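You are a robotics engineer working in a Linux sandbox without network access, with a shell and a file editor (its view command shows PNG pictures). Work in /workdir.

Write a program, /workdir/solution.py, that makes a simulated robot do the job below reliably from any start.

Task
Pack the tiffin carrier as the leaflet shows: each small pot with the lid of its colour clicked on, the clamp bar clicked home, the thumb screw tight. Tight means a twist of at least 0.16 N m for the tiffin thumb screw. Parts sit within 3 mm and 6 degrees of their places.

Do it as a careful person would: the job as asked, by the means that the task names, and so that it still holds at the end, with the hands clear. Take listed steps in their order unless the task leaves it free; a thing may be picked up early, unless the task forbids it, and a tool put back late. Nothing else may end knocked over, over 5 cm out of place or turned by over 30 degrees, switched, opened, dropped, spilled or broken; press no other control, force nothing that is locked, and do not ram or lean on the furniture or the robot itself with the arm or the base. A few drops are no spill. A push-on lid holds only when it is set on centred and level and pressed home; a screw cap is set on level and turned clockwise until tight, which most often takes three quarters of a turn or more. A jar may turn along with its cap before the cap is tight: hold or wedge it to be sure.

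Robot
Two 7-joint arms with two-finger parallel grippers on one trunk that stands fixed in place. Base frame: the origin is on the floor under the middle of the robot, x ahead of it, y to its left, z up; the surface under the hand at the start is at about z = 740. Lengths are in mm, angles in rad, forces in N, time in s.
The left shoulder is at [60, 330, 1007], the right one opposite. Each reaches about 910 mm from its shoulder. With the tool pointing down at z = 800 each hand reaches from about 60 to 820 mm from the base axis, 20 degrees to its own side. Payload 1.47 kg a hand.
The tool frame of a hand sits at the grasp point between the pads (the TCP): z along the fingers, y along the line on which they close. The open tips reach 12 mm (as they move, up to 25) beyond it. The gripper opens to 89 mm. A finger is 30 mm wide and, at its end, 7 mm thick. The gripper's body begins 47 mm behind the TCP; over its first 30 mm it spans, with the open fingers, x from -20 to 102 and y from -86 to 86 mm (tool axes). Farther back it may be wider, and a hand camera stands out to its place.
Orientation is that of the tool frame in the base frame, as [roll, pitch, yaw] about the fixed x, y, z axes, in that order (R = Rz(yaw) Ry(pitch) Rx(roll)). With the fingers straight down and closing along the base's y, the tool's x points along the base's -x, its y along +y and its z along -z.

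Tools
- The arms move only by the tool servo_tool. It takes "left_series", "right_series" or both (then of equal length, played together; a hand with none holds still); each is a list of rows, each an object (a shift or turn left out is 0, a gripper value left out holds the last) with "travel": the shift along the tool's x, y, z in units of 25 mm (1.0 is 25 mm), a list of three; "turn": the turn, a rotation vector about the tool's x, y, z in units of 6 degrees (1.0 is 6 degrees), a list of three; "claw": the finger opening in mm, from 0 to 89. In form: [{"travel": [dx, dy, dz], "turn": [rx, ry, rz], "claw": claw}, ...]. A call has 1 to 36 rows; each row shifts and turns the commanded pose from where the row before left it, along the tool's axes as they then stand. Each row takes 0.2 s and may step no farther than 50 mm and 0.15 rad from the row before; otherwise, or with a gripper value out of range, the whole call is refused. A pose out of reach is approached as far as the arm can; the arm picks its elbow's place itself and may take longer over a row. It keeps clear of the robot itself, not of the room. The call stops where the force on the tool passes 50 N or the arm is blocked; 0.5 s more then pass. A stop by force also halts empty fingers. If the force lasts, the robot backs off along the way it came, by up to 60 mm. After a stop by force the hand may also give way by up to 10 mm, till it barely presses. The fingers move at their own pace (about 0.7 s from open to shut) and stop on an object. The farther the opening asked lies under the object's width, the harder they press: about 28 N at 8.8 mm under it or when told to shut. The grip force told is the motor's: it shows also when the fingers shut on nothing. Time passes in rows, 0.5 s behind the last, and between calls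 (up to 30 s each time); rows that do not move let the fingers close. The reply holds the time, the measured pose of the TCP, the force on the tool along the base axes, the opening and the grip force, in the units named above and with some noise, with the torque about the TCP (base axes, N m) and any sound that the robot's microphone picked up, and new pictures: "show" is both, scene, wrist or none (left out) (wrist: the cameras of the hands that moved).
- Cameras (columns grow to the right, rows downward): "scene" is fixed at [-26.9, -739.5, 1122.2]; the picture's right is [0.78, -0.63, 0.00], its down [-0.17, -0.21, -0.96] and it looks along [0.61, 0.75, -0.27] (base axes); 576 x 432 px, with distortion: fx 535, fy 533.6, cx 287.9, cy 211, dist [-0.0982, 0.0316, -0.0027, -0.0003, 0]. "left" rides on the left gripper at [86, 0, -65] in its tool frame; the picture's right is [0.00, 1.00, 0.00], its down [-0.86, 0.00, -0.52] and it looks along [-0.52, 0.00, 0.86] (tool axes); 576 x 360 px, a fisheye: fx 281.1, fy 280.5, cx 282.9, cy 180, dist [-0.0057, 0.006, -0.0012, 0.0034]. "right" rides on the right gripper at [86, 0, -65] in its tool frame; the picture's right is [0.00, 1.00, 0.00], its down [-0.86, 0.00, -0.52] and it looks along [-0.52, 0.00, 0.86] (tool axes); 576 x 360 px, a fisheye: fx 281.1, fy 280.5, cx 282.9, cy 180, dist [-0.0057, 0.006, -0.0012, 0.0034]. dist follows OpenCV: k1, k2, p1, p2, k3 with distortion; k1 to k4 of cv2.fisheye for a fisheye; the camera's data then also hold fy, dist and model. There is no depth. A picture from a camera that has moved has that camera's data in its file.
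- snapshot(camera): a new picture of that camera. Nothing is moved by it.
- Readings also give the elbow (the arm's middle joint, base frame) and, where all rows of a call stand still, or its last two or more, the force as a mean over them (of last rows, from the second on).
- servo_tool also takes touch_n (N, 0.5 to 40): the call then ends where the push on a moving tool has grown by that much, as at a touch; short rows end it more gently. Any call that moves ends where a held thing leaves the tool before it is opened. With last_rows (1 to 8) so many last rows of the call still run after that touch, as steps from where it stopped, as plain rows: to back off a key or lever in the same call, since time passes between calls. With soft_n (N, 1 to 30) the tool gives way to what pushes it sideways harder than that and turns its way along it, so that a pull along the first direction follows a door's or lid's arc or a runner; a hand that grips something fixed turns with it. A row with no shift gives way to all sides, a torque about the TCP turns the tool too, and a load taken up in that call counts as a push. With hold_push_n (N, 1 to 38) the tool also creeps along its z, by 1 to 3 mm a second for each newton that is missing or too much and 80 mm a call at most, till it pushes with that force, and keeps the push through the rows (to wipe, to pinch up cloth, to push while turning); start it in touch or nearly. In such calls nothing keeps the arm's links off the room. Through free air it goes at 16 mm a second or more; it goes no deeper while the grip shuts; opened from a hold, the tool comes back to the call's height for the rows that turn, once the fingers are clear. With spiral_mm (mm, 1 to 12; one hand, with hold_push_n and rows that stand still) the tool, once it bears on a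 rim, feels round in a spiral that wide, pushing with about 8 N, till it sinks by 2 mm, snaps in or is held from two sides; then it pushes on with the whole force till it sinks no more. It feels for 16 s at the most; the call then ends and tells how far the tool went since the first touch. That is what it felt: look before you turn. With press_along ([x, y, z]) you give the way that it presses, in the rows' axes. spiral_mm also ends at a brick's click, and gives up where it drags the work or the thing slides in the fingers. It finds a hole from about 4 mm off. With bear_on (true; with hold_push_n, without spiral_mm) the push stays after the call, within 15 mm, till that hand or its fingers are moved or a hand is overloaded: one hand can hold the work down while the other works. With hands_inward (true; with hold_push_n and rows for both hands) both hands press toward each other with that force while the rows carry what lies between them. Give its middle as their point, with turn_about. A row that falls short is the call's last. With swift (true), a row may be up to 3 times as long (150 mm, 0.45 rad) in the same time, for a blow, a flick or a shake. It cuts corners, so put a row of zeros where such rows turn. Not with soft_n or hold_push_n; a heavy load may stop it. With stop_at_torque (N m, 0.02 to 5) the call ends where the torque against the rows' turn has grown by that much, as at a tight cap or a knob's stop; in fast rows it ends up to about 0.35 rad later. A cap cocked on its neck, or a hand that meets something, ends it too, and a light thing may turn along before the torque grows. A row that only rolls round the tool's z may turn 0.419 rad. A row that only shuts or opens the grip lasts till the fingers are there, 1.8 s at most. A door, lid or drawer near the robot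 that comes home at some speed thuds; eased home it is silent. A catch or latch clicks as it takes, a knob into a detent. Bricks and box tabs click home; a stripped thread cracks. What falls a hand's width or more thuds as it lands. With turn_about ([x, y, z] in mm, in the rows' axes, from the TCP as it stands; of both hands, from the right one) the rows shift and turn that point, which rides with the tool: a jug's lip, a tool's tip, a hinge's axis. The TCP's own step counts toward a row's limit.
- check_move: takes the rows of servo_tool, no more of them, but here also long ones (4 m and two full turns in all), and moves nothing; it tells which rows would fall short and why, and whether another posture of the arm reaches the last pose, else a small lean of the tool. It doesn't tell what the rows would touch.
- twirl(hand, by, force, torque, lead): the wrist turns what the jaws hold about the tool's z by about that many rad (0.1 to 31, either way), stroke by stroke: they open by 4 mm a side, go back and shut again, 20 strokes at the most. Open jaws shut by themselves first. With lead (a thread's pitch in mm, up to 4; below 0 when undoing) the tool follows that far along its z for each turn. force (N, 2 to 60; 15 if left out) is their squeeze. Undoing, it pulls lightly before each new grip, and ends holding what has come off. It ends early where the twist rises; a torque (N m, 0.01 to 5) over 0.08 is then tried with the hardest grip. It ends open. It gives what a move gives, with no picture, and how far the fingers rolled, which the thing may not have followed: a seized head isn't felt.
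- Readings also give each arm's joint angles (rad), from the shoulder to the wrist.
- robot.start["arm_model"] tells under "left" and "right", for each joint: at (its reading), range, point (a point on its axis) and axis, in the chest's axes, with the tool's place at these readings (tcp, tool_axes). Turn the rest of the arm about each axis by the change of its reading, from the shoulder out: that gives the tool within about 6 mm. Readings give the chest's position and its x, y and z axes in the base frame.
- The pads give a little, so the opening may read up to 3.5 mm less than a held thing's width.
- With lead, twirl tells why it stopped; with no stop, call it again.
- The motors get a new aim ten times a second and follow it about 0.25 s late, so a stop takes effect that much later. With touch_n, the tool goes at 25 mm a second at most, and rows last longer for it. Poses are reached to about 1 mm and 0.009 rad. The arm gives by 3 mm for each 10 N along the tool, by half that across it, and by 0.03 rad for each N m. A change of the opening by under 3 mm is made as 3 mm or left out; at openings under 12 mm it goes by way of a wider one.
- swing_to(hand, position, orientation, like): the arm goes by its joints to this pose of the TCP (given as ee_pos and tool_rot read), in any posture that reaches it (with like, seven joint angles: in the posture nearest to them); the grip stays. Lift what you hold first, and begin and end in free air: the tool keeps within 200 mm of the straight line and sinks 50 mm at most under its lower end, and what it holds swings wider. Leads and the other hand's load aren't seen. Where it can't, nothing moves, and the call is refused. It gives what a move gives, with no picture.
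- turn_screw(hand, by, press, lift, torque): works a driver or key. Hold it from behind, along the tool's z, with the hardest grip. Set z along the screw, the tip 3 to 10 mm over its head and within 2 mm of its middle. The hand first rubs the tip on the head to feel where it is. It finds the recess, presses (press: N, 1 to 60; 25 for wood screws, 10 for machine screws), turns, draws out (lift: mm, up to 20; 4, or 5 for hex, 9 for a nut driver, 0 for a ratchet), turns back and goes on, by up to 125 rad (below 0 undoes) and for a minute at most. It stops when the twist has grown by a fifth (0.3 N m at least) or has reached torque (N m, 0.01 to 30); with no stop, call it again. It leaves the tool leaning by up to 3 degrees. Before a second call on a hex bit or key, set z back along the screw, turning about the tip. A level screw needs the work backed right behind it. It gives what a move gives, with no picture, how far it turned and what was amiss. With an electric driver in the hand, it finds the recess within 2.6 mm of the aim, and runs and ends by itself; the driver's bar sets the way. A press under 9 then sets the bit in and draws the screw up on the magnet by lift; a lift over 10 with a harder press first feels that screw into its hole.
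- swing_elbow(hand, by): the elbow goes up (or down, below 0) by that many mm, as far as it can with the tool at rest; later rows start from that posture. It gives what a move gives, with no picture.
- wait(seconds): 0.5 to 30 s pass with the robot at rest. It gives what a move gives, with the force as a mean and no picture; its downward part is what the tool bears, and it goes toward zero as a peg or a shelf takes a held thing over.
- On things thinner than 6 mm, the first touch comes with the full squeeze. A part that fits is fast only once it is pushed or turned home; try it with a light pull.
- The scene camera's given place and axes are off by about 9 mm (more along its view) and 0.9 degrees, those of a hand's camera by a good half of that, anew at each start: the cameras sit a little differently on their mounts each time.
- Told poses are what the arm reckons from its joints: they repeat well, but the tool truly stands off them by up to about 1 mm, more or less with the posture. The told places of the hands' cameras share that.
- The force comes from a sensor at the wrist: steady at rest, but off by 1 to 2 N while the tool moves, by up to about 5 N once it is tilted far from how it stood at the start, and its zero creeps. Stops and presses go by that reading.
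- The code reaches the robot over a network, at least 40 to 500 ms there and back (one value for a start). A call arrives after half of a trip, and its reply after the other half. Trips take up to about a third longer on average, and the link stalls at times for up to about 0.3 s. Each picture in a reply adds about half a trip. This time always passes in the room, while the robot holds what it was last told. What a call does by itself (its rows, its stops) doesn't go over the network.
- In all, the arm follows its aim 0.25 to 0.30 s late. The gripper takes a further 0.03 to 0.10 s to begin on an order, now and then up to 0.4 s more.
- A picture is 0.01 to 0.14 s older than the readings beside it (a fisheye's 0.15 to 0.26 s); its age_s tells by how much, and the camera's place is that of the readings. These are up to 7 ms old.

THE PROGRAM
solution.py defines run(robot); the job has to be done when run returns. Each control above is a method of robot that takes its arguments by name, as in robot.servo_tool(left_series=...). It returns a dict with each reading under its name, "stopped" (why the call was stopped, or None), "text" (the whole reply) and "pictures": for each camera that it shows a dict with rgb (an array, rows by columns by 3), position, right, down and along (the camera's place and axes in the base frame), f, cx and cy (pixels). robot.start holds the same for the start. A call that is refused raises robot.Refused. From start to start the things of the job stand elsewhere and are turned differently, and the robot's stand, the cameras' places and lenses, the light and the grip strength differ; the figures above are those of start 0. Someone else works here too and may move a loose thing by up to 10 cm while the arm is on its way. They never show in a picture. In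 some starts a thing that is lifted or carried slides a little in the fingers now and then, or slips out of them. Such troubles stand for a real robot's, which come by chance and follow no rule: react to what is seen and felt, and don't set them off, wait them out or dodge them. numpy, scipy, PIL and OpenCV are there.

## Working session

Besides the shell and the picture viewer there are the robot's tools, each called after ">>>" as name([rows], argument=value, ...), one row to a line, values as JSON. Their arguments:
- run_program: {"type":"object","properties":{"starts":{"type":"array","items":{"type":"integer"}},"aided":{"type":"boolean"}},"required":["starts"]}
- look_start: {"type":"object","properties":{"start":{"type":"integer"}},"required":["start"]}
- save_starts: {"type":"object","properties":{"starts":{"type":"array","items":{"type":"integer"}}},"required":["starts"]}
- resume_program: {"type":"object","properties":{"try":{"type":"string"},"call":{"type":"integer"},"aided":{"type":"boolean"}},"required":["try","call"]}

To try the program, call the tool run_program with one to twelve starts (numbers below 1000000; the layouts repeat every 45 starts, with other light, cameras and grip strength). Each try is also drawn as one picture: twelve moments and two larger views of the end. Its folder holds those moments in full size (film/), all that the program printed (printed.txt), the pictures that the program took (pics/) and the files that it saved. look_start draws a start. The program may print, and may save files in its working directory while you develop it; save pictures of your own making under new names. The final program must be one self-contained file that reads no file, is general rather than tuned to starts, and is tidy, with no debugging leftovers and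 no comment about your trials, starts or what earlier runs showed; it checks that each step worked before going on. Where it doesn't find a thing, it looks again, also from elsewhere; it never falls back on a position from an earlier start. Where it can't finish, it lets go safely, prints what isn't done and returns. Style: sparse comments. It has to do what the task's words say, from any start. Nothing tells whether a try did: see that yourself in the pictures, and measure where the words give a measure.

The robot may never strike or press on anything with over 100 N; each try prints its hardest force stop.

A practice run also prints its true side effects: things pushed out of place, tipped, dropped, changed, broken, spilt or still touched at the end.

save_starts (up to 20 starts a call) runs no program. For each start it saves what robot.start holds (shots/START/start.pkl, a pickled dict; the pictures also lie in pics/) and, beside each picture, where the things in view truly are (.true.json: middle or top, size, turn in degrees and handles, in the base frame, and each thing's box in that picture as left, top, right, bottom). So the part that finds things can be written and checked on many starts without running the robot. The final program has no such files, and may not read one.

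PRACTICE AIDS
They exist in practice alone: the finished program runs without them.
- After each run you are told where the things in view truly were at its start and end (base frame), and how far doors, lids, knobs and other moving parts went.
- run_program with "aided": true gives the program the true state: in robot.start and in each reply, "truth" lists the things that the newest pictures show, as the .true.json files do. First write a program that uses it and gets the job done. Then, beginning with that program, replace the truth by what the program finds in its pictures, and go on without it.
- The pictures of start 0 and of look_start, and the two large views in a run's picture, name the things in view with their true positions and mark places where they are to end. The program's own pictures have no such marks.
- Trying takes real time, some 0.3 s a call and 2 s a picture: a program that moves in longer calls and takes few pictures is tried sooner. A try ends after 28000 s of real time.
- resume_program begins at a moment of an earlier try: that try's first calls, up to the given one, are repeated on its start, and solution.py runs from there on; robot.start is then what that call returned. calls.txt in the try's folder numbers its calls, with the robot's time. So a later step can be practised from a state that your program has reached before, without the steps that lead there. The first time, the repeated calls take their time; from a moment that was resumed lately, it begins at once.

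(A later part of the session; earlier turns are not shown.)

```bash
cd /workdir; wc src/*.py; sed -n 1,400p src/m_job.py
```

```text
   72   206  1569 src/a_head.py
   10    84   576 src/b_dims.py
  194  1047  8666 src/c_arm.py
  212  1374 10779 src/d_view.py
   95   473  3392 src/e_shapes.py
   72   416  3184 src/f_maps.py
  243  1512 11208 src/g_things.py
  266  1787 14081 src/h_scene.py
  662  3500 30611 src/m_job.py
 1826 10399 84066 total


# ---------------------------------------------------------------- the job

Step = namedtuple('Step', 'words work args vital', defaults=((), True))
SEAT, SIDES = (-7, 0.7), (0, np.pi)
NUDGES = 1.3 * np.array([(0, 0, 0), (0, 0, 0), (1, 0, 0), (-1, 0, 0), (0, 1, 0), (0, -1, 0),
                         (1, 1, 0), (-1, -1, 0), (1, -1, 0), (-1, 1, 0), (2, 0, 0), (-2, 0, 0)])


class Hold:
    """A thing's pose in the hand. A round thing's y axis is taken along the line on which the fingers close."""

    def __init__(self, arm, thing):
        self.arm, self.thing, self.width = arm, thing, arm.width
        self.take(thing.p, thing.R)
        grip = self.p - self.R[:, 2] * self.p[2] / self.R[2, 2]
        if isinstance(thing, Tin):
            self.p = self.p - grip + [0, np.sign(grip[1]) * TIN_WALL, 0]
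        else:
            self.p[1] -= self.p[1] if isinstance(thing, Screw) else grip[1]

    def take(self, p, R):
        if self.thing.round:
            x = unit(np.cross(self.arm.R[:, 1], R[:, 2]))
            R = np.c_[x, np.cross(R[:, 2], x), R[:, 2]]
        self.p, self.R = self.arm.R.T @ (p - self.arm.p), self.arm.R.T @ R

    @property
    def pose(self):
        return self.arm.p + self.arm.R @ self.p, self.arm.R @ self.R

    @property
    def gripped(self):
        return self.arm.squeezing and self.arm.width > self.width - 1.5

    @property
    def slipping(self):
        """Whether a tin has slid so far that only its rim is left between the fingers."""
        return isinstance(self.thing, Tin) and tip_depth(self.width) + TIN_HEIGHT - self.p[2] < 8

    def hand(self, p, R):
        """The hand's pose that puts the thing at this pose."""
        return p - R @ self.R.T @ self.p, R @ self.R.T

    def let_go(self):
        self.thing.p, self.thing.R = self.last_pose = self.pose

    def regrips(self):
        """Grasps for taking the thing the same way again: where it was let go, and where it is now."""
        thing, (p, R) = self.thing, self.last_pose
        poses = (p, R), (thing.p, spin(bearing((R if thing.round else thing.R)[:, 0])))
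        return [Grasp(*self.hand(*pose), thing.opening, thing.width) for pose in poses]

    def outline(self):
        """Points on the thing and the hand, in the tool frame."""
        return np.vstack([self.p + self.thing.hull() @ self.R.T, hand_points(round(self.width))])

    def height_over(self, level, R):
        """How high the hand has to be for the thing and the fingers to clear a level."""
        return max(level - (self.outline() @ R[2]).min(), CRUISE - 5)

    def measure(self, view):
        """Finds the thing in the hand: about as it was gripped, or else wherever it has slid to."""
        thing, (p, R) = self.thing, self.pose
        pivot = (self.arm.p + self.arm.R[:, 2] * 17 - p) @ R[:, 2]
        axes = np.eye(3) if isinstance(thing, Screw) else view.R
        fit = surest(Fit([view], thing.shape, p, R, thing.slid, reaches, axes, pivot)
                     for reaches in ((8, 4, 2.5, 2), (22, 12, 6, 3, 2)))
        if not self.gripped or fit.score < 0.3:
            raise Trouble(f'the {thing.name} is not seen in the hand')
        kept = Fit([view], thing.shape, p, R, thing.gripped, (5, 2.5, 2), axes)
        # One picture tells little about a shift along the line of sight.
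        shift, tilt = fit.p - p, norm(fit.R[:, 2] - R[:, 2]) * thing.radius
        close = norm(np.cross(shift, unit(p - view.eye))) < 1.6 and norm(shift) < 6 and tilt < 1.5
        if norm(kept.p - p) < 1.6 and (close or kept.score > 0.8 * fit.score):
            fit = kept
        self.take(fit.p, fit.R)

    def mask(self, view):
        p, R = self.pose
        return view.without(p + self.thing.hull() @ R.T)


class Job:
    def __init__(self, robot):
        state = dict(robot.start)
        self.arms = self.left, self.right = Arm(robot, 'left', state), Arm(robot, 'right', state)
        self.scene, self.refused = Scene(), robot.Refused
        self.arm = self.hold = self.last = None

    def park(self):
        if self.arm:
            self.arm.retire()
        self.arm = None

    def use(self, arm):
        if self.arm is not arm:
            self.park()
        self.arm = arm
        return arm

    def serves(self, arm):
        return arm.spare(at(self.scene.frame.p, 950)) > 20

    def arm_for(self, p):
        """The arm on that side of the carrier, unless only the other one reaches both this place and the carrier."""
        arms = self.arms if p[1] > self.scene.frame.p[1] + 60 else self.arms[::-1]
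        return max(arms, key=lambda arm: (min(arm.spare(p), 15), self.serves(arm)))

    def view_from(self, arm, p, yaw):
        self.use(arm)
        if p[2] >= CRUISE or norm((arm.p - p)[:2]) > 20:
            arm.travel(at(p, max(p[2], CRUISE)), down(yaw), claw=89)
        if p[2] < CRUISE:
            arm.move(arm.within(p), down(yaw))
        return self.scene.unpacked(arm.look()) if self.scene.packed else arm.look()

    # finding things

    def survey(self):
        scene, views = self.scene, []
        for arm in self.arms:
            arm.retire()
        for dx in (0, 80, -80):
            for arm, stations in ((self.left, [(450, 200, 270), (540, 280, 180), (450, 300, 90)]),
                                  (self.right, [(450, -100, 90), (520, -180, 180), (430, -180, 270)])):
                views += [self.view_from(arm, np.array([x + dx, y, 1060.0]), rad(yaw)) for x, y, yaw in stations]
            if scene.find_frame(views):
                break
        else:
            raise Trouble('the frame is not found')
        over_frame = [(0, 0, CRUISE, 270), (0, 0, CRUISE, 90)]
        for arm, stations in ((self.right, [(-110, -390, CRUISE, 270), (-70, -390, CRUISE, 180)]
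                               + [(-60, -250, 880, yaw) for yaw in (90, 180, 270)] + over_frame),
                              (self.left, [(-50, 290, 900, yaw) for yaw in (90, 180, 270)] + over_frame)):
            views += [self.view_from(arm, at(scene.frame.p, z) + [dx, dy, 0], rad(yaw)) for dx, dy, z, yaw in stations]
            calibrate(arm, views, [scene.frame], True)
        scene.measure_board(views)
        missing = scene.search(scene.loose, views, scene.board.p, (260, 580))
        flat = [thing for thing in scene.loose
                if thing not in missing and thing.p[2] == BOARD and scene.inside(thing.p) > 5]
        for arm in (self.right, self.left):
            calibrate(arm, views, [scene.frame] + flat, False)
        scene.measure_frame(views[-2:])
        for thing in missing:
            self.hunt(thing)

    def hunt(self, thing):
        """Looks for a thing around where it was last, then all over the table."""
        scene, views, last = self.scene, [], thing.p
        if last is not None:
            arm = self.arm_for(last)
            for yaw in (180, 180 + 70 * arm.sign, 180 - 70 * arm.sign):
                spot = at(last, CRUISE + 20) + 10 * heading(rad(yaw))
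                views.append(self.view_from(arm, spot, bearing(spot - arm.shoulder) + rad(yaw)))
                if not scene.search([thing], views, last, 170):
                    return
        for dy in (-420, -250, -80, 110, 260, 390):
            arm = self.left if dy > 0 else self.right
            for dx, yaw in ((-90, 180), (40, 180), (-60, 90 * -arm.sign)):
                views.append(self.view_from(arm, at(scene.board.p, CRUISE + 10) + [dx + 50, dy, 0], rad(yaw)))
            if not scene.search([thing], views, scene.board.p + [0, dy, 0], 330, 0.45):
                return
        raise Trouble(f'the {thing.name} is not found')

    # taking and setting down

    def choose_grasp(self, arm, thing, failed):
        """The best grasp, and how much room the hand has there."""
        blocks = self.scene.blocks([thing])

        def room(grasp):
            return self.scene.clearance(grasp.p + hand_points(grasp.opening) @ grasp.R.T, blocks)

        def merit(grasp):
            roll = abs(arm.roll(grasp.p, grasp.R))
            if roll > 2.45:
                return -np.inf
            free = room(grasp)
            tried = sum(angle_between(other.R, grasp.R) < 0.35 and other.width == grasp.width for other in failed)
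            return (min(free, 12) + 5 * min(free - 5, 0) + 2 * min(arm.spare(grasp.p), 0) + 12 * grasp.direct
                    - grasp.cost - 1.5 * roll - 1.5 * angle_between(arm.R, grasp.R) - 15 * tried)

        best = max(thing.grasps(), key=merit)
        return best, room(best)

    def approach(self, arm, thing, views, failed, sure):
        """Comes down over a thing in stages, looking at each; gives the grasp, or None if it must begin anew."""
        scene = self.scene
        grasp, _ = self.choose_grasp(arm, thing, failed)
        arm.travel(at(grasp.p, CRUISE), down(yaw_of(grasp.R)), claw=grasp.opening)
        for stage, height in enumerate((95, 38, None)):
            view = scene.unpacked(arm.look())
            if stage == 0:
                scene.review(view, thing)
            if facing([view], thing.p, thing.radius):
                if scene.still_there(thing, view, stage == 0):
                    views.append(view)
                    scene.refine(thing, views)
                elif not sure:
                    views.clear()
                    if scene.search([thing], [view], thing.p, 130, 0.45, 3):
                        self.hunt(thing)
                    return None
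            last, (grasp, room) = grasp, self.choose_grasp(arm, thing, failed)
            strayed = norm(grasp.p - last.p) > 20 or angle_between(grasp.R, last.R) > 0.4
            if strayed or not height and grasp.width != last.width:
                return None
            if height:
                guard = {'touch_n': 8} if room < 3 else {}
                if arm.go(arm.within(grasp.p + UP * height), grasp.R, claw=grasp.opening, **guard)['stopped']:
                    failed.append(grasp)
                    return None
        return grasp

    def close_on(self, thing, grasp):
        """Down to a grasp, and grips; tells whether the thing is in the hand."""
        arm = self.arm
        if not (arm.feel(grasp.p + UP * 24, grasp.R, 5, 8) or arm.feel(grasp.p, grasp.R, 3, 5)):
            arm.settle(grasp.p, grasp.R)
        if norm(arm.p - grasp.p) < 2.5:
            arm.grip(thing.squeeze)
            if arm.squeezing and abs(arm.width - grasp.width) < 2.5:
                self.hold = Hold(arm, thing)
                return True
            arm.grip(grasp.opening)
        return False

    def lift(self):
        """Up and, as far as there is room, in from the board's edge."""
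        arm, thing, scene = self.arm, self.hold.thing, self.scene
        points, blocks = arm.p + self.hold.outline() @ arm.R.T, scene.blocks([thing])
        shares = () if isinstance(thing, (Bar, Screw)) else (1, 0.6, 0.3)
        for way in (UP * 55 + share * scene.inward(thing.p, thing.radius + 40) for share in shares):
            room = min(scene.clearance(points + way * s, blocks) for s in np.linspace(0.1, 1, 10))
            if room > 6 and arm.spare(arm.p + way) > 0:
                return arm.move(arm.p + way, step=12)
        arm.move(arm.p + UP * 25, step=8)

    def take(self, thing):
        """Grips a thing and lifts it; tells whether it can go to its place as it is held."""
        views, failed, sure = [], [], False
        for _ in range(10):
            if thing.p is None:
                self.hunt(thing)
            arm, before = self.use(self.arm_for(thing.p)), thing.p
            grasp = self.approach(arm, thing, views, failed, sure)
            sure = not grasp and norm(thing.p - before) < 5
            if grasp:
                if self.close_on(thing, grasp):
                    self.lift()
                    return grasp.direct and self.serves(arm)
                views.clear()
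                failed.append(grasp)
        raise Trouble(f'the {thing.name} could not be gripped')

    def fetch(self, thing):
        for _ in range(4):
            if self.take(thing):
                return self.hold
            self.set_aside()
        raise Trouble(f'the {thing.name} could not be gripped the right way')

    def carry(self, p, R):
        """Over everything, to above where the thing has this pose."""
        hold, arm = self.hold, self.arm
        hand, axes = hold.hand(p, R)
        if max(axes[2, 2], arm.R[2, 2]) > -0.8 and angle_between(axes, arm.R) > 0.3:
            arm.rise(1060)
            arm.move(arm.within(at((arm.p + hand) / 2, 1060)), down(yaw_of(axes)), step=30)
            arm.move(arm.within(at(hand, 1060)), axes, step=30)
        else:
            arm.rise(hold.height_over(OVERHEAD, arm.R))
        arm.move(arm.within(at(hand, hold.height_over(OVERHEAD, axes))), axes, step=30)

    def lower(self, p, R, legs, force, slack):
        """Down onto a place in legs (height, step), of which the last may end in a touch; tells if it got there."""
        arm = self.arm
        hand, axes = self.hold.hand(p, R)
        for height, step in legs[:-1]:
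            if arm.feel(hand + UP * height, axes, step, force + step / 2) and arm.p[2] > hand[2] + height + 1:
                return False
        for extra in (0, 2):
            arm.feel(hand + UP * legs[-1][0], axes, legs[-1][1], force + extra)
            if arm.p[2] < hand[2] + slack:
                return arm.p[2] > hand[2] - 4.5
        return False

    def release(self, opening):
        self.last, self.hold = self.hold, None
        self.last.let_go()
        self.arm.grip(opening)

    def free_pose(self, barred):
        """A pose on the board for what the hand holds, with room around it and within easy reach."""
        hold, arm, scene = self.hold, self.arm, self.scene
        thing, blocks = hold.thing, scene.blocks([hold.thing])
        taker = max((arm, *self.arms), key=self.serves)
        spots = (scene.board.p + ground(np.zeros(3), BOARD_HALF - 45)[::8, ::8] @ scene.board.R.T).reshape(-1, 3)
        room = (norm(spots[:, None, :2] - blocks[:, :2], axis=2) - blocks[:, 3]).min(1) - thing.radius
        apart = norm(spots - scene.frame.p, axis=1) - thing.radius
        reach = [min(arm.spare(at(spot, CRUISE)), taker.spare(at(spot, CRUISE)), 0) for spot in spots]
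        merit = np.minimum(room, 45) + np.minimum(apart, 150) / 2 - norm(spots - hold.pose[0], axis=1) / 30 + reach
        merit -= np.maximum(-arm.sign * spots[:, 1] - 150, 0) / 2
        for spot in barred:
            merit[norm(spots - spot, axis=1) < 100] -= 100

        def ease(offer):
            p, R = offer
            hand, axes = hold.hand(p, R)
            room = scene.clearance(hand + hand_points(round(hold.width) + 12) @ axes.T, blocks)
            roll, next_roll = (abs(each.roll(hand, axes)) for each in (arm, self.arm_for(p)))
            return (min(room, 10) + min(arm.spare(at(hand, CRUISE), axes), 0) / 4 - 30 * max(roll - 2.3, 0)
                    - 3 * abs(next_roll - np.pi / 2) - 20 * axes[2, 2])

        return max(((spot + UP * thing.rest, R) for spot in spots[np.argsort(-merit)[:5]] for R in thing.rests()),
                   key=ease)

    def set_aside(self):
        """Sets what the hand holds on a free spot of the board, so that it can be taken afresh."""
        hold, arm, barred = self.hold, self.arm, []
        while len(barred) < 4:
            p, R = self.free_pose(barred)
            hand, axes = hold.hand(p, R)
            self.carry(p, R)
            if norm((arm.p - hand)[:2]) < 50:
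                arm.move(hand + UP * 70, axes)
                self.lower(p, R, [(10, 3), SEAT], 3, 6)
            if norm(arm.p - hand) < 25:
                self.release(hold.width + 12)
                hold.thing.p, hold.thing.R = at(hold.thing.p, p[2]), R
                return arm.move(arm.p + UP * 45, step=10)
            barred.append(p)
        raise Trouble(f'the {hold.thing.name} could not be set down')

    def put(self, place, legs, force=2.0, slack=2.5):
        """Brings what the hand holds to its place in the carrier, looking at both before it goes down."""
        hold, arm = self.hold, self.arm
        for tried, nudge in enumerate(NUDGES):
            self.carry(*place())
            view = arm.look()
            hold.measure(view)
            if hold.slipping or not self.scene.follow_carrier([hold.mask(view)]):
                break
            (p, R), arm.snapped = place(), False
            if self.lower(p + R @ nudge, R, legs, force, slack + tried / 8):
                return
        self.set_aside()
        views = self.look_round()
        self.scene.follow_carrier(views)
        self.scene.measure_frame(views)
        raise Trouble(f'the {hold.thing.name} does not go into its place')

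    def regrip(self, thing):
        """Takes a thing out of the carrier: a tin wherever there is room, else the way it was put in."""
        arm = self.arm
        grasps = [self.choose_grasp(arm, thing, [])[0]] if isinstance(thing, Tin) else []
        for grasp in grasps + (self.last.regrips() if self.last and self.last.thing is thing else []):
            arm.travel(at(grasp.p, CRUISE), grasp.R, claw=grasp.opening)
            if self.close_on(thing, grasp):
                arm.move(arm.p + UP * 25, step=4)
                if not grasp.direct:
                    self.set_aside()
                    self.fetch(thing)
                return
        raise Trouble(f'the {thing.name} could not be gripped again')

    def pack(self, thing, put, check):
        """Puts a thing in and checks it; one that sits badly is taken out and put in anew."""
        if not self.scene.carries(thing):
            self.fetch(thing)
            put(self.hold, self.arm)
        if not check():
            self.regrip(thing)
            put(self.hold, self.arm)
            if not check():
                raise Trouble(f'the {thing.name} does not sit in its place')
        self.scene.pack(thing)

    def look_in(self, yaw=np.pi, height=995):
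        """A view into the top of the carrier, which is measured again."""
        arm = self.arm
        arm.rise(height, 12)
        arm.move(arm.within(at(self.scene.frame.p + 40 * heading(yaw), height)), down(yaw), claw=70)
        return arm.look()

    def look_round(self):
        return [self.look_in(np.pi + rad(angle) * self.arm.sign, CRUISE) for angle in (-60, 0)]

    def find_inside(self, thing, shape, z, height=995):
        """Measures a thing that lies level at this height in the carrier, from other sides too if need be."""
        R = spin(bearing(thing.R[:, 0]))
        for yaw in rad([180, 130, 230]):
            view = self.look_in(yaw, height)
            self.scene.follow_carrier([view])
            for shifts in ([0], [10 * heading(way) for way in YAWS[::6]]):
                fit = surest(Fit([view], shape, at(thing.p, z) + shift, R, thing.free, reaches)
                             for shift in shifts for reaches in ((6, 3, 2), (16, 8, 4, 2)))
                if fit.score > 0.4:
```

```bash
cd /workdir; sed -n 400,662p src/m_job.py; cat src/c_arm.py
```

```text
                if fit.score > 0.4:
                    return thing.take(fit)
        self.scene.lose(thing)
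        raise Trouble(f'the {thing.name} is not seen in the carrier')

    def touch(self, p, R):
        """Sets the shut finger tips on a point from above; gives the height at which they met it."""
        arm = self.arm
        arm.rise(p[2] + tip_depth(0) + 10, 8)
        arm.grip(0)
        arm.move(p + UP * (tip_depth(0) + 9), R, step=25)
        arm.feel(p + UP * (tip_depth(0) - 6), R, 1, 2)
        return arm.p[2] - tip_depth(0)

    def click(self, p, R):
        """Presses on a point harder and harder till a snap is heard, unless what lies there is too high."""
        arm = self.arm
        if self.touch(p, R) < p[2] + 4.5:
            arm.press(38)
        arm.move(arm.p + UP * 15, step=5)
        return arm.snapped

    # the leaflet's steps

    def nested(self, thing, level, free):
        """Whether a tin or the lid lies level and all the way down in the one below."""
        scene, frame, views = self.scene, self.scene.frame, self.look_round()
        flat, fit = scene.find_in_frame(thing, views, level, free)
        low = fit.p[2] + TIN_RADIUS * norm(fit.R[:2, 2]) < level + 2.6
        scene.measure_frame(views, 0 if low and norm((flat.p - frame.p)[:2]) < 5 else 32)
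        thing.take(flat if low else fit)
        return low and norm((flat.p - frame.p)[:2]) < 5 and (thing.round or abs(flat.R[:, 0] @ frame.R[:, 1]) < 0.1)

    def stack(self, tin):
        scene, frame = self.scene, self.scene.frame
        level = BOARD + BASE_HEIGHT if scene.top is frame else scene.top.p[2] + TIN_PITCH

        def put(hold, arm):
            def effort(R):
                hand, axes = hold.hand(at(frame.p, OVERHEAD), frame.R @ R)
                return max(abs(arm.roll(hand, axes)), 2.2) * 1000 - arm.spare(hand)

            half_turn = min((np.eye(3), spin(np.pi)), key=effort)
            legs = [(964 - level, 3), (952 - level, 1), (9, 3), SEAT]
            self.put(lambda: (at((frame.p + scene.top.p) / 2, level), frame.R @ half_turn), legs, 3, 1)
            self.release(tin.opening)

        self.pack(tin, put, lambda: self.nested(tin, level, 'xyzabc'))

    def outward(self, angle):
        """From the divided tin's middle to a compartment; angle 0 is the one nearest to the robot."""
        way = self.scene.tins[-1].R[:, 1]
        return spin(angle) @ (-np.sign(way[0]) * way)

    def compartment(self, angle, radius=COMPARTMENT):
        return self.scene.tins[-1].p + UP * TIN_FLOOR + radius * self.outward(angle)

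    def in_compartment(self, thing, shape, angle):
        self.find_inside(thing, shape, self.compartment(angle)[2])
        placed = norm(thing.p - self.compartment(angle)) < thing.leeway
        thing.leeway = min(thing.leeway + 0.15, 2.8)
        return placed

    def set_pot(self, pot, angle):
        pot.offset = -6 * np.cos(angle)

        def put(hold, arm):
            self.put(lambda: (self.compartment(angle), spin(bearing(self.outward(0)))), [(47, 3), (4, 2), SEAT])
            self.release(pot.opening)

        self.pack(pot, put, lambda: self.in_compartment(pot, pot_rim, angle))

    def close_pot(self, cap, pot, angle):
        cap.offset, seat = -5 * np.cos(angle), pot.p[2] + CAP_SEAT

        def put(hold, arm):
            self.put(lambda: (at(pot.p, seat), spin(bearing(self.outward(0)))), [(31, 3), (11, 2), SEAT])
            self.release(cap.opening)

        def check():
            self.find_inside(cap, cap_top, seat)
            return norm((cap.p - pot.p)[:2]) < 5 and self.click(cap.p + UP * cap.height, down(bearing(self.outward(0))))

        self.pack(cap, put, check)

    def draw(self, thing, shift):
        """Draws a thing along the divided tin's floor with the finger tips on its top."""
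        self.touch(thing.p + UP * thing.height, down(bearing(self.outward(0))))
        self.arm.move(self.arm.p + shift + 0.8 * unit(shift), step=0.6, hold_push_n=2)
        self.arm.move(self.arm.p + UP * 15, step=5)

    def centre_pots(self):
        for cap, angle in zip(self.scene.caps, SIDES):
            for leeway in (1.1, 1.3, 1.6, 2.0, 2.4):
                self.find_inside(cap, cap_top, self.compartment(angle)[2] + CAP_SEAT)
                off = at(self.compartment(angle) - cap.p, 0)
                if norm(off) < leeway:
                    break
                self.draw(cap, off)
            else:
                raise Trouble(f'the pot with the {cap.name} does not stay in its place')

    def set_laddoo(self, laddoo, angle):
        """The fingers only fit in at one place between the pots' lids and the wall, and stay clear of the dividers."""
        def way():
            yaws = bearing(self.outward(angle)) + np.array([0, np.pi])
            return spin(min(yaws, key=lambda yaw: abs(self.arm.roll(self.compartment(angle), down(yaw)))))

        def beyond(R):
            """How much farther out than the fingers' middle it would lie."""
            return (R @ self.hold.R.T @ self.hold.p) @ self.outward(angle)

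        def put(hold, arm):
            if not -2 < beyond(way()) < 1.2:
                self.set_aside()
                self.fetch(laddoo)
            R, legs = way(), [(50, 3), (8, 2), (1.5, 0.7)]
            self.put(lambda: (self.compartment(angle, np.clip(COMPARTMENT, 33.2 + beyond(R), 34 + beyond(R))), R),
                     legs, 2, 5)
            self.release(laddoo.opening)

        def check():
            """One that lies beyond the fingers' reach is rolled back."""
            for _ in range(5):
                placed = self.in_compartment(laddoo, laddoo_shape, angle)
                off = self.compartment(angle) - laddoo.p
                if not 4.2 < norm(off) < 16:
                    break
                self.draw(laddoo, 1.6 * off)
            return placed

        self.pack(laddoo, put, check)

    def set_lid(self, lid):
        frame, tin = self.scene.frame, self.scene.tins[-1]
        level = tin.p[2] + TIN_PITCH

        def put(hold, arm):
            legs = [(46, 3), (33, 1), (9, 3), SEAT]
            self.put(lambda: (at((frame.p + 2 * tin.p) / 3, level), spin(np.pi)), legs, 2, 2.8)
            arm.press(6)
            self.release(lid.opening)

        self.pack(lid, put, lambda: self.nested(lid, level, 'xyzab'))

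    def clamp(self, bar):
        frame = self.scene.frame

        def put(hold, arm):
            half_turn = min((np.eye(3), spin(np.pi)), key=lambda R: abs(arm.roll(*hold.hand(frame.p, frame.R @ R))))
            self.put(lambda: (frame.p + UP * (BAR_SEAT + 1), frame.R @ half_turn), [(14, 3), (5, 1), SEAT], 3)
            self.release(bar.opening)

        def check():
            self.find_inside(bar, bar_shape, BOARD + BAR_SEAT, 1035)
            yaws = bearing(bar.R[:, 0]) + np.array([0, np.pi])
            R = down(min(yaws, key=lambda yaw: abs(self.arm.roll(bar.p, down(yaw)))))
            return norm((bar.p - frame.p)[:2]) < 5 and self.click(bar.p + UP * bar.height, R)

        self.pack(bar, put, check)

    def screw_in_bar(self, screw, z):
        arm, bar = self.arm, self.scene.bar
        for yaw in rad([180, 150, 210]):
            arm.travel(at(bar.p, 1050), down(bearing(bar.p - arm.shoulder) + yaw), claw=50)
            view = arm.look()
            self.scene.follow_carrier([view])
            fit = Fit([view], screw_head, at(bar.p, z))
            if fit.score > 0.4 and norm((fit.p - bar.p)[:2]) < 4:
                screw.take(fit)
                return True
        return False

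    def start_screw(self, screw):
        """With a level hand: first the tip on the bar beside the hole, which tells its height, then into the hole."""
        bar = self.scene.bar

        def put(hold, arm):
            R = spin(bearing(bar.p - arm.shoulder) - rad(60) * arm.sign + np.pi)
            beside = 28 * bar.R[:, 0] * np.sign(bar.R[1, 0]) * arm.sign + UP * SCREW_ON_BAR
            self.put(lambda: (bar.p + beside, R), [(14, 3), SEAT], 3, 14)
            arm.feel(arm.p - UP * 14, arm.R, 0.7, 3)
            p, axes = hold.pose
            hold.take(at(p, bar.p[2] + SCREW_ON_BAR), axes)
            self.put(lambda: (bar.p + UP * SCREW_LOOSE, R), [(16, 3), SEAT], 3, 3.5)
            self.release(45)
            arm.move(arm.p + UP * 50, step=15)
            arm.retire()

        def check():
            if not self.screw_in_bar(screw, bar.p[2] + SCREW_LOOSE):
                self.scene.lose(screw)
                raise Trouble(f'the {screw.name} is not seen in the bar')
            return True

        self.pack(screw, put, check)

    def tighten(self, screw):
        arm, lowest = self.arm, self.scene.bar.p[2] + SCREW_TIGHT
        if not self.screw_in_bar(screw, screw.p[2]):
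            raise Trouble(f'the {screw.name} is not seen in the bar')
        R = down(yaw_of(arm.R))
        arm.settle(screw.p + UP * 36, R)
        arm.feel(screw.p + UP * 18, R, 3, 4)
        for calls in range(1, 5):
            stopped = arm.call('twirl', hand=arm.side, by=18, force=10, torque=0.06, lead=1.25)['stopped']
            arm.move(at(screw.p, max(screw.p[2] - 3.5 * calls, lowest) + 18), R)
            if stopped:
                break
        tight = 'twist' in (stopped or '') and arm.twist(0.22)
        screw.p = at(screw.p, self.touch(at(screw.p, lowest + 11), R) - 7)
        arm.rise(1040, 10)
        if not tight or screw.p[2] > lowest + 3:
            raise Trouble(f'the {screw.name} is not tight')

    def steps(self):
        scene = self.scene
        return [Step('the frame found', self.survey),
                *(Step(f'the {tin.name} in the frame', self.stack, (tin,)) for tin in scene.tins),
                *(Step(f'the {pot.name} in its compartment', self.set_pot, (pot, side))
                  for pot, side in zip(scene.pots, SIDES)),
                *(Step(f'the {cap.name} clicked on', self.close_pot, (cap, pot, side))
                  for cap, pot, side in zip(scene.caps, scene.pots, SIDES)),
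                Step('the closed pots centred', self.centre_pots, vital=False),
                *(Step(f'the {laddoo.name} in its place', self.set_laddoo, (laddoo, side + np.pi / 2), vital=False)
                  for laddoo, side in zip(scene.laddoos, SIDES)),
                Step('the pots still in their places', self.centre_pots, vital=False),
                Step('the lid on', self.set_lid, (scene.lid,)),
                Step('the clamp bar clicked home', self.clamp, (scene.bar,)),
                Step('the thumb screw in the bar', self.start_screw, (scene.screw,)),
                Step('the thumb screw tight', self.tighten, (scene.screw,))]

    def free_hand(self):
        """Sets down what the hand still holds; what it has lost will be looked for below it."""
        hold, arm = self.hold, self.arm
        if hold and hold.gripped:
            self.set_aside()
        elif hold:
            self.last, self.hold = hold, None
            hold.let_go()
            hold.thing.p = at(hold.thing.p, BOARD)
        if arm:
            arm.rise(CRUISE, 12)

    def attempt(self, work, args=()):
        for _ in range(8):
            try:
                self.free_hand()
                work(*args)
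                return True
            except (Trouble, self.refused) as trouble:
                print('Trouble:', trouble)
        return False


def run(robot):
    job, undone = Job(robot), []
    for step in job.steps():
        if any(failed.vital for failed in undone) or not job.attempt(step.work, step.args):
            undone.append(step)
    job.attempt(job.park)
    if undone:
        print('Not done:', '; '.join(step.words for step in undone))


# ---------------------------------------------------------------- arms

UPRIGHT = [-0.2, -0.5, 0.0, 2.15, 0.0, 1.5, 0.0]


class Arm:
    def __init__(self, robot, side, state):
        self.robot, self.side, self.state = robot, side, state
        model = robot.start['arm_model'][side]
        chest = np.array(robot.start['chest position'])
        self.rest, self.limits = np.array(model['at']), np.array(model['range'])
        self.points = np.array(model['point']) + chest
        self.axes = np.array([unit(np.array(a)) for a in model['axis']])
        self.tcp = np.array(model['tcp']) + chest
        self.tool = Rotation.from_matrix(np.array(model['tool_axes']).T).as_matrix()
        self.shoulder, self.sign = self.points[0], 1 if side == 'left' else -1
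        self.mount, self.wood, self.snapped = np.zeros(7), WOOD, False
        self.aim = self.p, self.R

    def reading(self, name):
        return np.array(self.state[f'{self.side}_{name}'], float)

    p = property(lambda self: self.reading('ee_pos'))
    R = property(lambda self: Rotation.from_euler('xyz', self.reading('tool_rot')).as_matrix())
    q = property(lambda self: self.reading('joint angles'))
    width = property(lambda self: float(self.reading('width')))
    force = property(lambda self: self.reading('ft_force'))
    squeezing = property(lambda self: self.reading('grasp_force') > 0.35)

    def call(self, control, **args):
        reply = getattr(self.robot, control)(**args)
        self.state.update(reply)
        self.snapped |= 'snap' in reply['text']
        if control != 'servo_tool':
            self.aim = self.p, self.R
        return reply

    def roll(self, p, R):
        """The wrist's roll away from the middle of its range."""
        return wrap(yaw_of(R) - bearing(p - self.shoulder) - np.pi)

    def spare(self, p, R=DOWN):
        """How much farther out the hand could reach at this pose."""
        p = p - 230 * (R[:, 2] + UP)
        return np.interp(p[2], [770, 900, 960, 1030, 1100], [718, 702, 686, 658, 620]) - norm((p - self.shoulder)[:2])

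    def within(self, p):
        return p + min(0, self.spare(p)) * heading(bearing(p - self.shoulder))

    def chain(self, q):
        R, t, points, axes = np.eye(3), np.zeros(3), [], []
        for point, axis, change in zip(self.points, self.axes, q - self.rest):
            points.append(R @ point + t)
            axes.append(R @ axis)
            step = turn(axis * change)
            R, t = R @ step, t + R @ (point - step @ point)
        return R @ self.tcp + t, R @ self.tool, np.array(points), np.array(axes)

    def solve(self, p, R, q):
        """Joint angles near q for this pose, the last joint unbounded; None if out of reach."""
        q = q.copy()
        for _ in range(40):
            here, axes_here, points, axes = self.chain(q)
            error = np.r_[(p - here) / 300, rotvec(R @ axes_here.T)]
            if norm(error) < 1e-3:
                return q
            J = np.c_[np.cross(axes, here - points) / 300, axes].T
            step = J.T @ np.linalg.solve(J @ J.T + 2e-3 * np.eye(6), error)
            q += step * min(1, 0.4 / np.abs(step).max())
            q[:6] = np.clip(q[:6], self.limits[:6, 0], self.limits[:6, 1])
        return None

    def path(self, p, R, step=45.0, laps=0):
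        """Poses along a straight line, the turn split into a lean and a roll about the tool's z."""
        p0, R0 = self.aim
        lean = rotvec(align(R0[:, 2], R[:, 2]))
        roll = rotvec((turn(lean) @ R0).T @ R)[2] + 2 * np.pi * laps
        n = int(max(1, np.ceil(norm(p - p0) / step), np.ceil(np.hypot(norm(lean), roll) / 0.14)))
        return [(p0 + (p - p0) * s, turn(lean * s) @ R0 @ spin(roll * s)) for s in np.arange(1, n + 1) / n]

    def follow(self, poses, q):
        for p, R in poses[len(poses) % 3 or 3:][::3] + poses[-1:]:
            q = self.solve(p, R, q)
            if q is None:
                break
        return q

    def play(self, poses, claw=None, **options):
        """Rows count from the commanded pose, which the reading strays from a little: the aim keeps track of it."""
        for first in range(0, len(poses), 36):
            (p0, R0), rows = self.aim, []
            for p, R in poses[first:first + 36]:
                rows.append({'travel': (R0.T @ (p - p0) / 25).tolist(), 'turn': (rotvec(R0.T @ R) / rad(6)).tolist()})
                p0, R0 = p, R
            if claw is not None:
                rows[0]['claw'] = float(claw)
            reply = self.rows(rows, **options)
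            self.aim = self.p, self.R
            if reply['stopped'] or norm(self.p - p) > 10:
                break
            if norm(self.p - p) < 1.6 and angle_between(R, self.R) < 0.015:
                self.aim = p + 0.3 * (self.p - p), R @ turn(0.3 * rotvec(R.T @ self.R))
        return reply

    def rows(self, rows, **options):
        return self.call('servo_tool', **{self.side + '_series': rows}, **options)

    def go(self, p, R=None, step=45.0, claw=None, **options):
        """Straight to a pose, rolling the way that keeps the last joint within its range."""
        p, R = np.array(p, float), self.R if R is None else R
        laps = 0
        if angle_between(self.R, R) > 0.1 or norm((p - self.p)[:2]) > 30:
            q = self.follow(self.path(p, R), self.q)
            if q is not None and abs(q[6]) > np.pi:
                _, tool, _, axes = self.chain(q)
                laps = -int(np.sign(q[6] * (axes[6] @ tool[:, 2])))
        return self.play(self.path(p, R, step, laps), claw, **options)

    def move(self, p, R=None, **options):
        """A move through free air."""
        stopped = self.go(p, R, **options)['stopped']
        if stopped:
            raise Trouble(stopped)

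    def rise(self, z, step=30.0):
        if self.p[2] < z - 2:
            if self.spare(at(self.p, z)) < 0 and self.p[2] < 840:
                self.move(at(self.p, 860), step=step)
            self.move(self.within(at(self.p, z)), step=step)

    def retire(self):
        """Out of the other arm's way, with the elbow straight up."""
        self.rise(1075)
        try:
            self.call('swing_to', hand=self.side, position=[310, 390 * self.sign, 1090], orientation=[np.pi, 0, 0],
                      like=UPRIGHT)
        except self.robot.Refused:
            self.move([320, 340 * self.sign, 1090], down(np.pi))

    def travel(self, p, R, **options):
        """Over the carrier to a pose at least as high. An elbow that strays towards the wall is set right first."""
        if self.sign * (self.reading('elbow') - self.shoulder)[1] > 150 or abs(self.q[0]) > 2.4:
            self.retire()
        self.rise(CRUISE)
        self.move(self.within(p), R, **options)

    def settle(self, p, R):
        for _ in range(3):
            if norm(self.p - p) < 0.8 and angle_between(self.R, R) < 0.006:
                break
            self.move(p, R)

    def feel(self, p, R, step, force):
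        """Moves till it touches something; tells whether it did."""
        stopped = self.go(p, R, step=step, touch_n=force)['stopped']
        if stopped and 'as was asked' not in stopped:
            raise Trouble(stopped)
        return bool(stopped)

    def grip(self, opening):
        return self.rows([{'claw': float(np.clip(opening, 0, 89))}])

    def press(self, force):
        """From a light touch, pushes down till something snaps or the force is reached, and comes back.

        The arm gives way askew under an upright load, so the rows lead along that way and nothing is dragged.
        """
        tcp, _, points, axes = self.chain(self.q)
        J = np.cross(axes, tcp - UP * tip_depth(self.width) - points)
        way = J.T @ J[:, 2]
        travel, rest, steps = self.R.T @ way / way[2] * 2 / 25, self.force[2] - 2, 0
        while steps < 18 and not self.snapped and self.force[2] - rest < force:
            self.rows([{'travel': (-travel).tolist()}, {}])
            steps += 1
        self.rows([{'travel': travel.tolist()}] * steps + [{}])
        self.aim = self.p, self.R

    def twist(self, torque):
        """Grips and rolls clockwise in small steps till this twist is felt, then lets go; tells whether it was."""
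        opening, rest = self.width, self.reading('torque')[2]
        self.grip(0)
        for _ in range(90):
            self.rows([{'turn': [0, 0, 0.15]}, {}, {}])
            felt = self.reading('torque')[2] - rest
            if felt >= torque:
                break
        self.grip(opening)
        self.aim = self.p, self.R
        return felt >= torque

    def look(self):
        return View(self.rows([{}], show='wrist')['pictures'][self.side], self)
```

```bash
cd /workdir; cat src/a_head.py src/d_view.py src/f_maps.py; sed -n 1,30p src/e_shapes.py
```

```text
"""Packs the tiffin carrier in the order of its leaflet. Lengths in mm, angles in rad, base frame."""
import copy
from collections import namedtuple
from functools import lru_cache

import cv2
import numpy as np
from scipy.spatial.transform import Rotation

rad, norm = np.radians, np.linalg.norm
UP = np.array([0.0, 0.0, 1.0])
DOWN = np.diag([-1.0, 1.0, -1.0])


class Trouble(Exception):
    """A step has gone wrong; it may be tried again."""


def turn(vector):
    return cv2.Rodrigues(np.asarray(vector, float))[0]


def rotvec(R):
    return Rotation.from_matrix(R).as_rotvec()


def spin(angle):
    return turn(UP * angle)


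def heading(angle):
    return np.array([np.cos(angle), np.sin(angle), 0.0])


def bearing(v):
    return np.arctan2(v[1], v[0])


def wrap(angle, period=2 * np.pi):
    return (angle + period / 2) % period - period / 2


def unit(v):
    return v / norm(v)


def at(p, z):
    return np.array([p[0], p[1], z], float)


def down(yaw):
    """Fingers down, the camera looking towards this bearing."""
    return spin(yaw) @ DOWN


def yaw_of(R):
    return bearing(R[:, 1]) - np.pi / 2


def align(a, b):
    """The smallest turn that takes direction a to direction b."""
    axis = np.cross(a, b)
    return turn(axis / max(norm(axis), 1e-9) * np.arctan2(norm(axis), a @ b))


def angle_between(R, other):
    return norm(rotvec(R.T @ other))


def tip_depth(opening):
    """How far the finger tips reach beyond the TCP."""
    return float(np.interp(opening, [0, 20, 34, 42, 60, 75, 89], [24.4, 25.1, 24.6, 23.8, 21.0, 17.3, 12.2]))


# ---------------------------------------------------------------- pictures

CAMERA_AT = np.array([86.3, 0.0, -64.2])
CAMERA_AXES = np.array([[0, 1, 0], [-0.856, 0, -0.517], [-0.517, 0, 0.856]]).T
OPPONENT = np.array([[0.58, 0.58, 0.58], [1.4, -1.4, 0], [0.8, 0.8, -1.6]], np.float32).T
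# Tints are log(R/G), log(G/B), balanced on the board's wood. Colours: least and most hue, least saturation.
WOOD = np.array([0.19, 0.2])
COLOURS = {'red': (-45, 25, 0.2), 'orange': (48, 65.5, 0.55), 'yellow': (66, 100, 0.42), 'green': (105, 180, 0.24)}


def sample(image, pixels):
    flat = np.asarray(pixels, np.float32).reshape(pixels.shape[0], -1, 2)
    values = cv2.remap(image, flat[..., 0], flat[..., 1], cv2.INTER_LINEAR, borderValue=0)
    return values.reshape(pixels.shape[:-1] + image.shape[2:])


class View:
    """A hand camera's picture; its place follows from the tool's pose and the arm's mount estimate."""

    def __init__(self, picture, arm):
        self.arm, self.p, self.width = arm, arm.p, arm.width
        self.rgb = cv2.GaussianBlur(picture['rgb'].astype(np.float32), (0, 0), 0.6)
        self.colour = self.rgb @ OPPONENT
        self.tint, self.paints = -np.diff(np.log(self.rgb + 8), axis=2), {}
        told = np.array([picture[k] for k in ('right', 'down', 'along')]).T
        self.told_axes = Rotation.from_matrix(told).as_matrix()
        self.R = Rotation.from_matrix(told @ CAMERA_AXES.T).as_matrix()
        self.focal = np.array([picture['f'], picture.get('fy', picture['f'])])
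        self.middle = np.array([picture['cx'], picture['cy']])
        self.dist = np.r_[np.array(picture['dist'], float)[:4][::-1], 1.0]
        self.clear = self.clear_pixels()

    @property
    def eye(self):
        return self.p + self.R @ (CAMERA_AT + self.arm.mount[3:6])

    @property
    def axes(self):
        return self.told_axes @ turn(self.arm.mount[:3])

    def project(self, points):
        d = (np.asarray(points, float) - self.eye) @ self.axes
        r = np.hypot(d[..., 0], d[..., 1]) + 1e-9
        angle = np.arctan2(r, d[..., 2])
        stretch = angle * np.polyval(self.dist, np.minimum(angle, 1.3) ** 2) / r * (1 + self.arm.mount[6])
        return d[..., :2] * stretch[..., None] * self.focal + self.middle

    def read(self, layer, points):
        """The layer's values at these points, and how well each point is seen."""
        pixels = self.project(points)
        weight = (sample(self.clear, pixels) > 0.99) * np.clip((620 - norm(points - self.eye, axis=-1)) / 250, 0, 1)
        return sample(layer, pixels), weight.astype(np.float32)

    def painted(self, colour):
        if colour not in self.paints:
            least, most, saturation = COLOURS[colour]
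            u, v = np.moveaxis(self.tint - self.arm.wood + WOOD, 2, 0)
            hue = np.degrees(np.arctan2(v, u))
            share = (hue > least) * (hue < most) * np.clip((np.hypot(u, v) - saturation) / 0.12 + 0.5, 0, 1)
            self.paints[colour] = share.astype(np.float32)
        return self.paints[colour]

    def blank(self, mask, points):
        points = points[(points - self.eye) @ self.axes[:, 2] > 0.1 * norm(points - self.eye, axis=1)]
        if len(points) > 2:
            cv2.fillConvexPoly(mask, cv2.convexHull(self.project(points).astype(np.int32)), 0)

    def without(self, points):
        """This view with the body that spans these points masked out."""
        view = copy.copy(self)
        view.clear = self.clear.copy()
        self.blank(view.clear, points)
        return view

    def clear_pixels(self):
        """Where the picture shows the room rather than the fingers or the lens's dark corners."""
        rows, columns = self.rgb.shape[:2]
        clear = np.zeros((rows, columns), np.uint8)
        cv2.circle(clear, tuple(self.middle.astype(int).tolist()), 280, 1, -1)
        clear[[0, 1, -2, -1]] = clear[:, [0, 1, -2, -1]] = 0
        half, tip = self.width / 2, tip_depth(self.width)
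        margin = 1.0 if self.arm.mount.any() else 5.0
        for side in (-1, 1):
            pad = [(x * (15 + margin), side * (half + y), tip + z) for x in (-1, 1)
                   for y, z in ((-margin, margin), (7 + margin, margin), (-margin, -40), (12 + margin, -40))]
            link = [(x * (16 + margin), side * y, z) for x in (-1, 1)
                    for y, z in ((half, tip - 38), (half + 32, tip - 38), (half + 40, tip - 52), (0, -55), (50, -75))]
            for part in (pad, link):
                self.blank(clear, self.p + np.array(part) @ self.R.T)
        return clear.astype(np.float32)

    def seek(self, points, tangents, kind, reach):
        """The edge nearest to each point of a curve: its pixel, the curve's normal and the edge's strength."""
        pixels = self.project(points)
        along = self.project(points + tangents * 0.1) - pixels
        along /= norm(along, axis=1, keepdims=True) + 1e-9
        normal = along[:, ::-1] * [1, -1]
        zoom = np.ones(len(points))
        if kind == 'ridge':
            zoom = np.clip(0.8 * self.focal[0] / norm(points - self.eye, axis=1), 1, 2.5)
        offsets = np.arange(-reach - 2, reach + 2.1, 0.5)
        grid = pixels[:, None] + (normal * zoom[:, None])[:, None] * offsets[:, None]
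        profile = sum(sample(self.colour, grid + along[:, None] * k) for k in (-1, 0, 1)) / 3
        if kind == 'ridge':
            light = profile[..., 0]
            response = light[:, 4:-4] - 0.7 * np.maximum(light[:, :-8], light[:, 8:]) \
                - 0.3 * np.minimum(light[:, :-8], light[:, 8:])
        else:
            change = profile[:, 5:-3] - profile[:, 3:-5]
            response = norm(change * ([0.3, 1, 1] if kind == 'hue' else [1, 1, 1]), axis=2)
        offsets = offsets[4:-4]
        peaks = (response[:, 1:-1] >= response[:, :-2]) & (response[:, 1:-1] > response[:, 2:])
        merit = response[:, 1:-1] * peaks * np.exp(-0.7 * (offsets[1:-1] / reach) ** 2)
        best, row = merit.argmax(1) + 1, np.arange(len(points))
        low, top, high = (response[row, best + k] for k in (-1, 0, 1))
        shift = offsets[best] + 0.25 * np.clip((high - low) / np.maximum(2 * top - low - high, 1e-6), -1, 1)
        found = pixels + normal * (shift * zoom)[:, None]
        seen = sample(self.clear, np.stack([pixels, found], 1)).min(1) > 0.99
        strength = np.where(merit.max(1) > 0, np.clip(top / 12, 0, 1), 0)
        return found[seen], normal[seen], strength[seen], seen


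# ---------------------------------------------------------------- outlines
# A shape gives its visible curves (points, tangents, kind of edge) for an eye in the thing's own frame.

def arc(radius, z, kind, middle=0.0, half=np.pi, spacing=2.5):
    angles = middle + np.linspace(-half, half, int(max(6, 2 * half * radius / spacing)), endpoint=False)
    cos, sin = np.cos(angles), np.sin(angles)
    return np.c_[radius * cos, radius * sin, np.full(len(cos), z)], np.c_[-sin, cos, 0 * cos], kind


def line(a, b, kind='step', spacing=2.5):
    a, b = np.array(a, float), np.array(b, float)
    s = np.linspace(0.1, 0.9, int(max(2, norm(b - a) / spacing)))[:, None]
    return a + (b - a) * s, np.tile(unit(b - a), (len(s), 1)), kind


def drum(eye, radius, bottom, top, kind):
    """The silhouette of a cylinder."""
    towards, half = bearing(eye), np.arccos(min(1, radius / max(norm(eye[:2]), 1e-6)))
    spacing = min(2.5, radius / 10)
    curves = [arc(radius, z, kind, towards + np.pi, np.pi - half, spacing) for z, faces in
              ((top, eye[2] > top), (bottom, eye[2] < bottom)) if faces]
    if half > 0.1:
        curves += [arc(radius, z, kind, towards, half, spacing) for z, faces in
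                   ((top, eye[2] > top), (bottom, eye[2] < bottom)) if not faces]
        for side in (radius * heading(towards - half), radius * heading(towards + half)):
            curves.append(line(at(side, bottom), at(side, top), kind, spacing))
    return curves


def residuals(marks, R, p):
    return np.concatenate([((view.project(p + points @ R.T) - found) * normal).sum(1) * weight
                           for view, points, found, normal, weight in marks])


def adjust(misfit, x, scale, stiffness):
    """One robust least-squares step from x, each unknown drawn to zero by its stiffness."""
    error = misfit(x)
    J = np.stack([(misfit(x + 0.05 * nudge) - error) / 0.05 for nudge in np.eye(len(x))], 1)
    step = np.zeros(len(x))
    for _ in range(12):
        weighted = J.T / (1 + ((error + J @ step) / scale) ** 2)
        step = -np.linalg.solve(weighted @ J + stiffness * np.eye(len(x)), weighted @ error + stiffness * x)
    return x + step


def surest(fits):
    return max(fits, key=lambda fit: fit.score)


class Fit:
    """A shape's pose, fitted to the edges in some views. It may shift along x, y, z and turn about them: a, b, c."""

    def __init__(self, views, shape, p, R=None, free='xy', reaches=(8, 4, 2.5, 2), axes=np.eye(3), pivot=0.0):
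        self.p, self.R, self.axes, self.pivot = np.array(p, float), np.eye(3) if R is None else R, axes, pivot
        self.score, self.count, self.marks = 0.0, 0, []
        index = ['xyzabc'.index(letter) for letter in free]
        for reach in reaches:
            self.marks = self.gather(views, shape, reach)
            self.count = sum(len(mark[1]) for mark in self.marks)
            if self.count < 12:
                self.score = 0.0
                return
            x = adjust(lambda x: residuals(self.marks, *self.moved(index, x)), np.zeros(len(index)), reach / 4, 0.02)
            self.R, self.p = self.moved(index, x)
            weight = np.concatenate([mark[4] for mark in self.marks])
            self.score = np.mean(weight * (np.abs(residuals(self.marks, self.R, self.p)) < 0.9 * weight))

    def doubted(self):
        """Marks the fit down, so that one with fewer freedoms wins where it does about as well."""
        self.score -= 0.06
        return self

    def moved(self, index, x):
        change = np.zeros(6)
        change[index] = x
        R = turn(self.axes @ change[3:] / 50) @ self.R
        return R, self.p + self.axes @ change[:3] + (self.R[:, 2] - R[:, 2]) * self.pivot

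    def gather(self, views, shape, reach):
        marks = []
        for view in views:
            curves, own = shape(self.R.T @ (view.eye - self.p)), []
            for kind in sorted({curve[2] for curve in curves}):
                points, tangents = (np.vstack([curve[k] for curve in curves if curve[2] == kind]) for k in (0, 1))
                found, normal, weight, seen = view.seek(self.p + points @ self.R.T, tangents @ self.R.T, kind, reach)
                own.append((points[seen], found, normal, weight))
            marks.append((view, *map(np.concatenate, zip(*own))))
        return [mark for mark in marks if len(mark[1])]


# ---------------------------------------------------------------- maps of where a thing may lie

CELL = 2.0


def ground(middle, half):
    x, y = (m + np.arange(-h, h + 1, CELL) for m, h in zip(middle[:2], np.broadcast_to(half, 2)))
    return np.stack(np.broadcast_arrays(x[:, None], y[None], middle[2]), -1)


def correlate(image, kernel):
    return cv2.filter2D(image.astype(np.float32), -1, kernel.astype(np.float32), borderType=cv2.BORDER_CONSTANT)


def edge_maps(views, points, curves, yaws=(0.0,)):
    """How well the edges, seen from above, follow a flat outline laid at each point, for each yaw."""
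    outline, tangents = (np.vstack([curve[k] for curve in curves]) for k in (0, 1))
    layers = 0
    for view in views:
        image, weight = view.read(view.colour, points + UP * outline[:, 2].mean())
        weight = cv2.erode(weight, np.ones((3, 3)))
        along_x, along_y = np.gradient(image, axis=(0, 1))
        edge = ((along_x + 1j * along_y) ** 2).sum(-1)
        edge *= weight / (np.abs(edge) + 60)
        layers = layers + np.dstack([edge.real, edge.imag, weight])
    layers = cv2.GaussianBlur(layers, (0, 0), 1.0)
    size, maps = int(norm(outline[:, :2], axis=1).max() / CELL) + 1, []
    for yaw in yaws:
        cells = np.round((outline @ spin(yaw).T)[:, :2] / CELL).astype(int) + size
        angle = 2 * (bearing(tangents.T) + yaw)
        kernel = np.zeros((2 * size + 1, 2 * size + 1, 3))
        np.add.at(kernel, tuple(cells.T), np.c_[-np.cos(angle), -np.sin(angle), np.ones(len(angle))] / len(angle))
        real, imaginary, weight = (correlate(layers[..., k], kernel[..., k]) for k in range(3))
        maps.append((real + imaginary) / (weight + 0.3))
    return np.array(maps)


def colour_map(views, points, colour, radius, levels):
    """How much of a stack of discs at each point has this colour."""
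    disc = norm(ground(np.zeros(3), 20), axis=-1) <= radius
    votes = weights = 0
    for view in views:
        layer = view.painted(colour)
        for level in levels:
            image, weight = view.read(layer, points + UP * level)
            votes, weights = votes + image * weight, weights + weight
    return correlate(votes, disc) / (correlate(weights, disc) + 0.2 * disc.sum() * len(levels))


def peaks(score, points, apart, count, least):
    score = score.copy()
    for _ in range(count):
        best = np.unravel_index(score.argmax(), score.shape)
        if score[best] < least:
            return
        yield best
        score[norm(points - points[best], axis=-1) < apart] = 0


def average(views, layers, points):
    """The weighted mean over the views of a layer along the last axis but one of the points."""
    values, weights = zip(*(view.read(layer, points) for view, layer in zip(views, layers)))
    return (np.array(values) * weights).sum((0, -1)) / (np.sum(weights, (0, -1)) + 1e-3)


def ridges(views, points, across):
    """How much brighter each row of points is than what lies beside it."""
    light = [view.colour[..., 0] for view in views]
    on, left, right = (average(views, light, points + k * across) for k in (0, -1, 1))
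    return (on - (left + right) / 2) / (np.median(on) + 10)


def tin_rim(eye):
    return [arc(TIN_RADIUS, TIN_HEIGHT, 'ridge')]


def tin_lugs(eye):
    curves = []
    for end in (-1, 1):
        slope = -end * unit(eye - [end * 65, 0, LUG_TOP])[[0, 2]]
        start = 60.5 + (TIN_HEIGHT - LUG_TOP + 1) * max(0, slope[0] / abs(slope[1]))
        if start < 67:
            curves += [line([end * start, y, LUG_TOP], [end * 71, y, LUG_TOP], 'ridge', 0.7) for y in (-10.8, 10.8)]
    return curves


def tin_shape(eye):
    return tin_rim(eye) + tin_lugs(eye)


def dividers():
    return [line(UP * 17, at(50 * heading(angle), 17), 'ridge', 1.2) for angle in rad([45, 135, 225, 315])]


def frame_shape(level=0.0):
    """The frame's outline above this height; the uprights stand on its x axis."""
    def shape(eye):
        curves = [] if level else [arc(58, BASE_HEIGHT, 'step')]
        for end in (-1, 1):
            corners = np.array([[end * x, y, 0] for x in (61.3, 64.3) for y in (-7.5, 7.5)])
```

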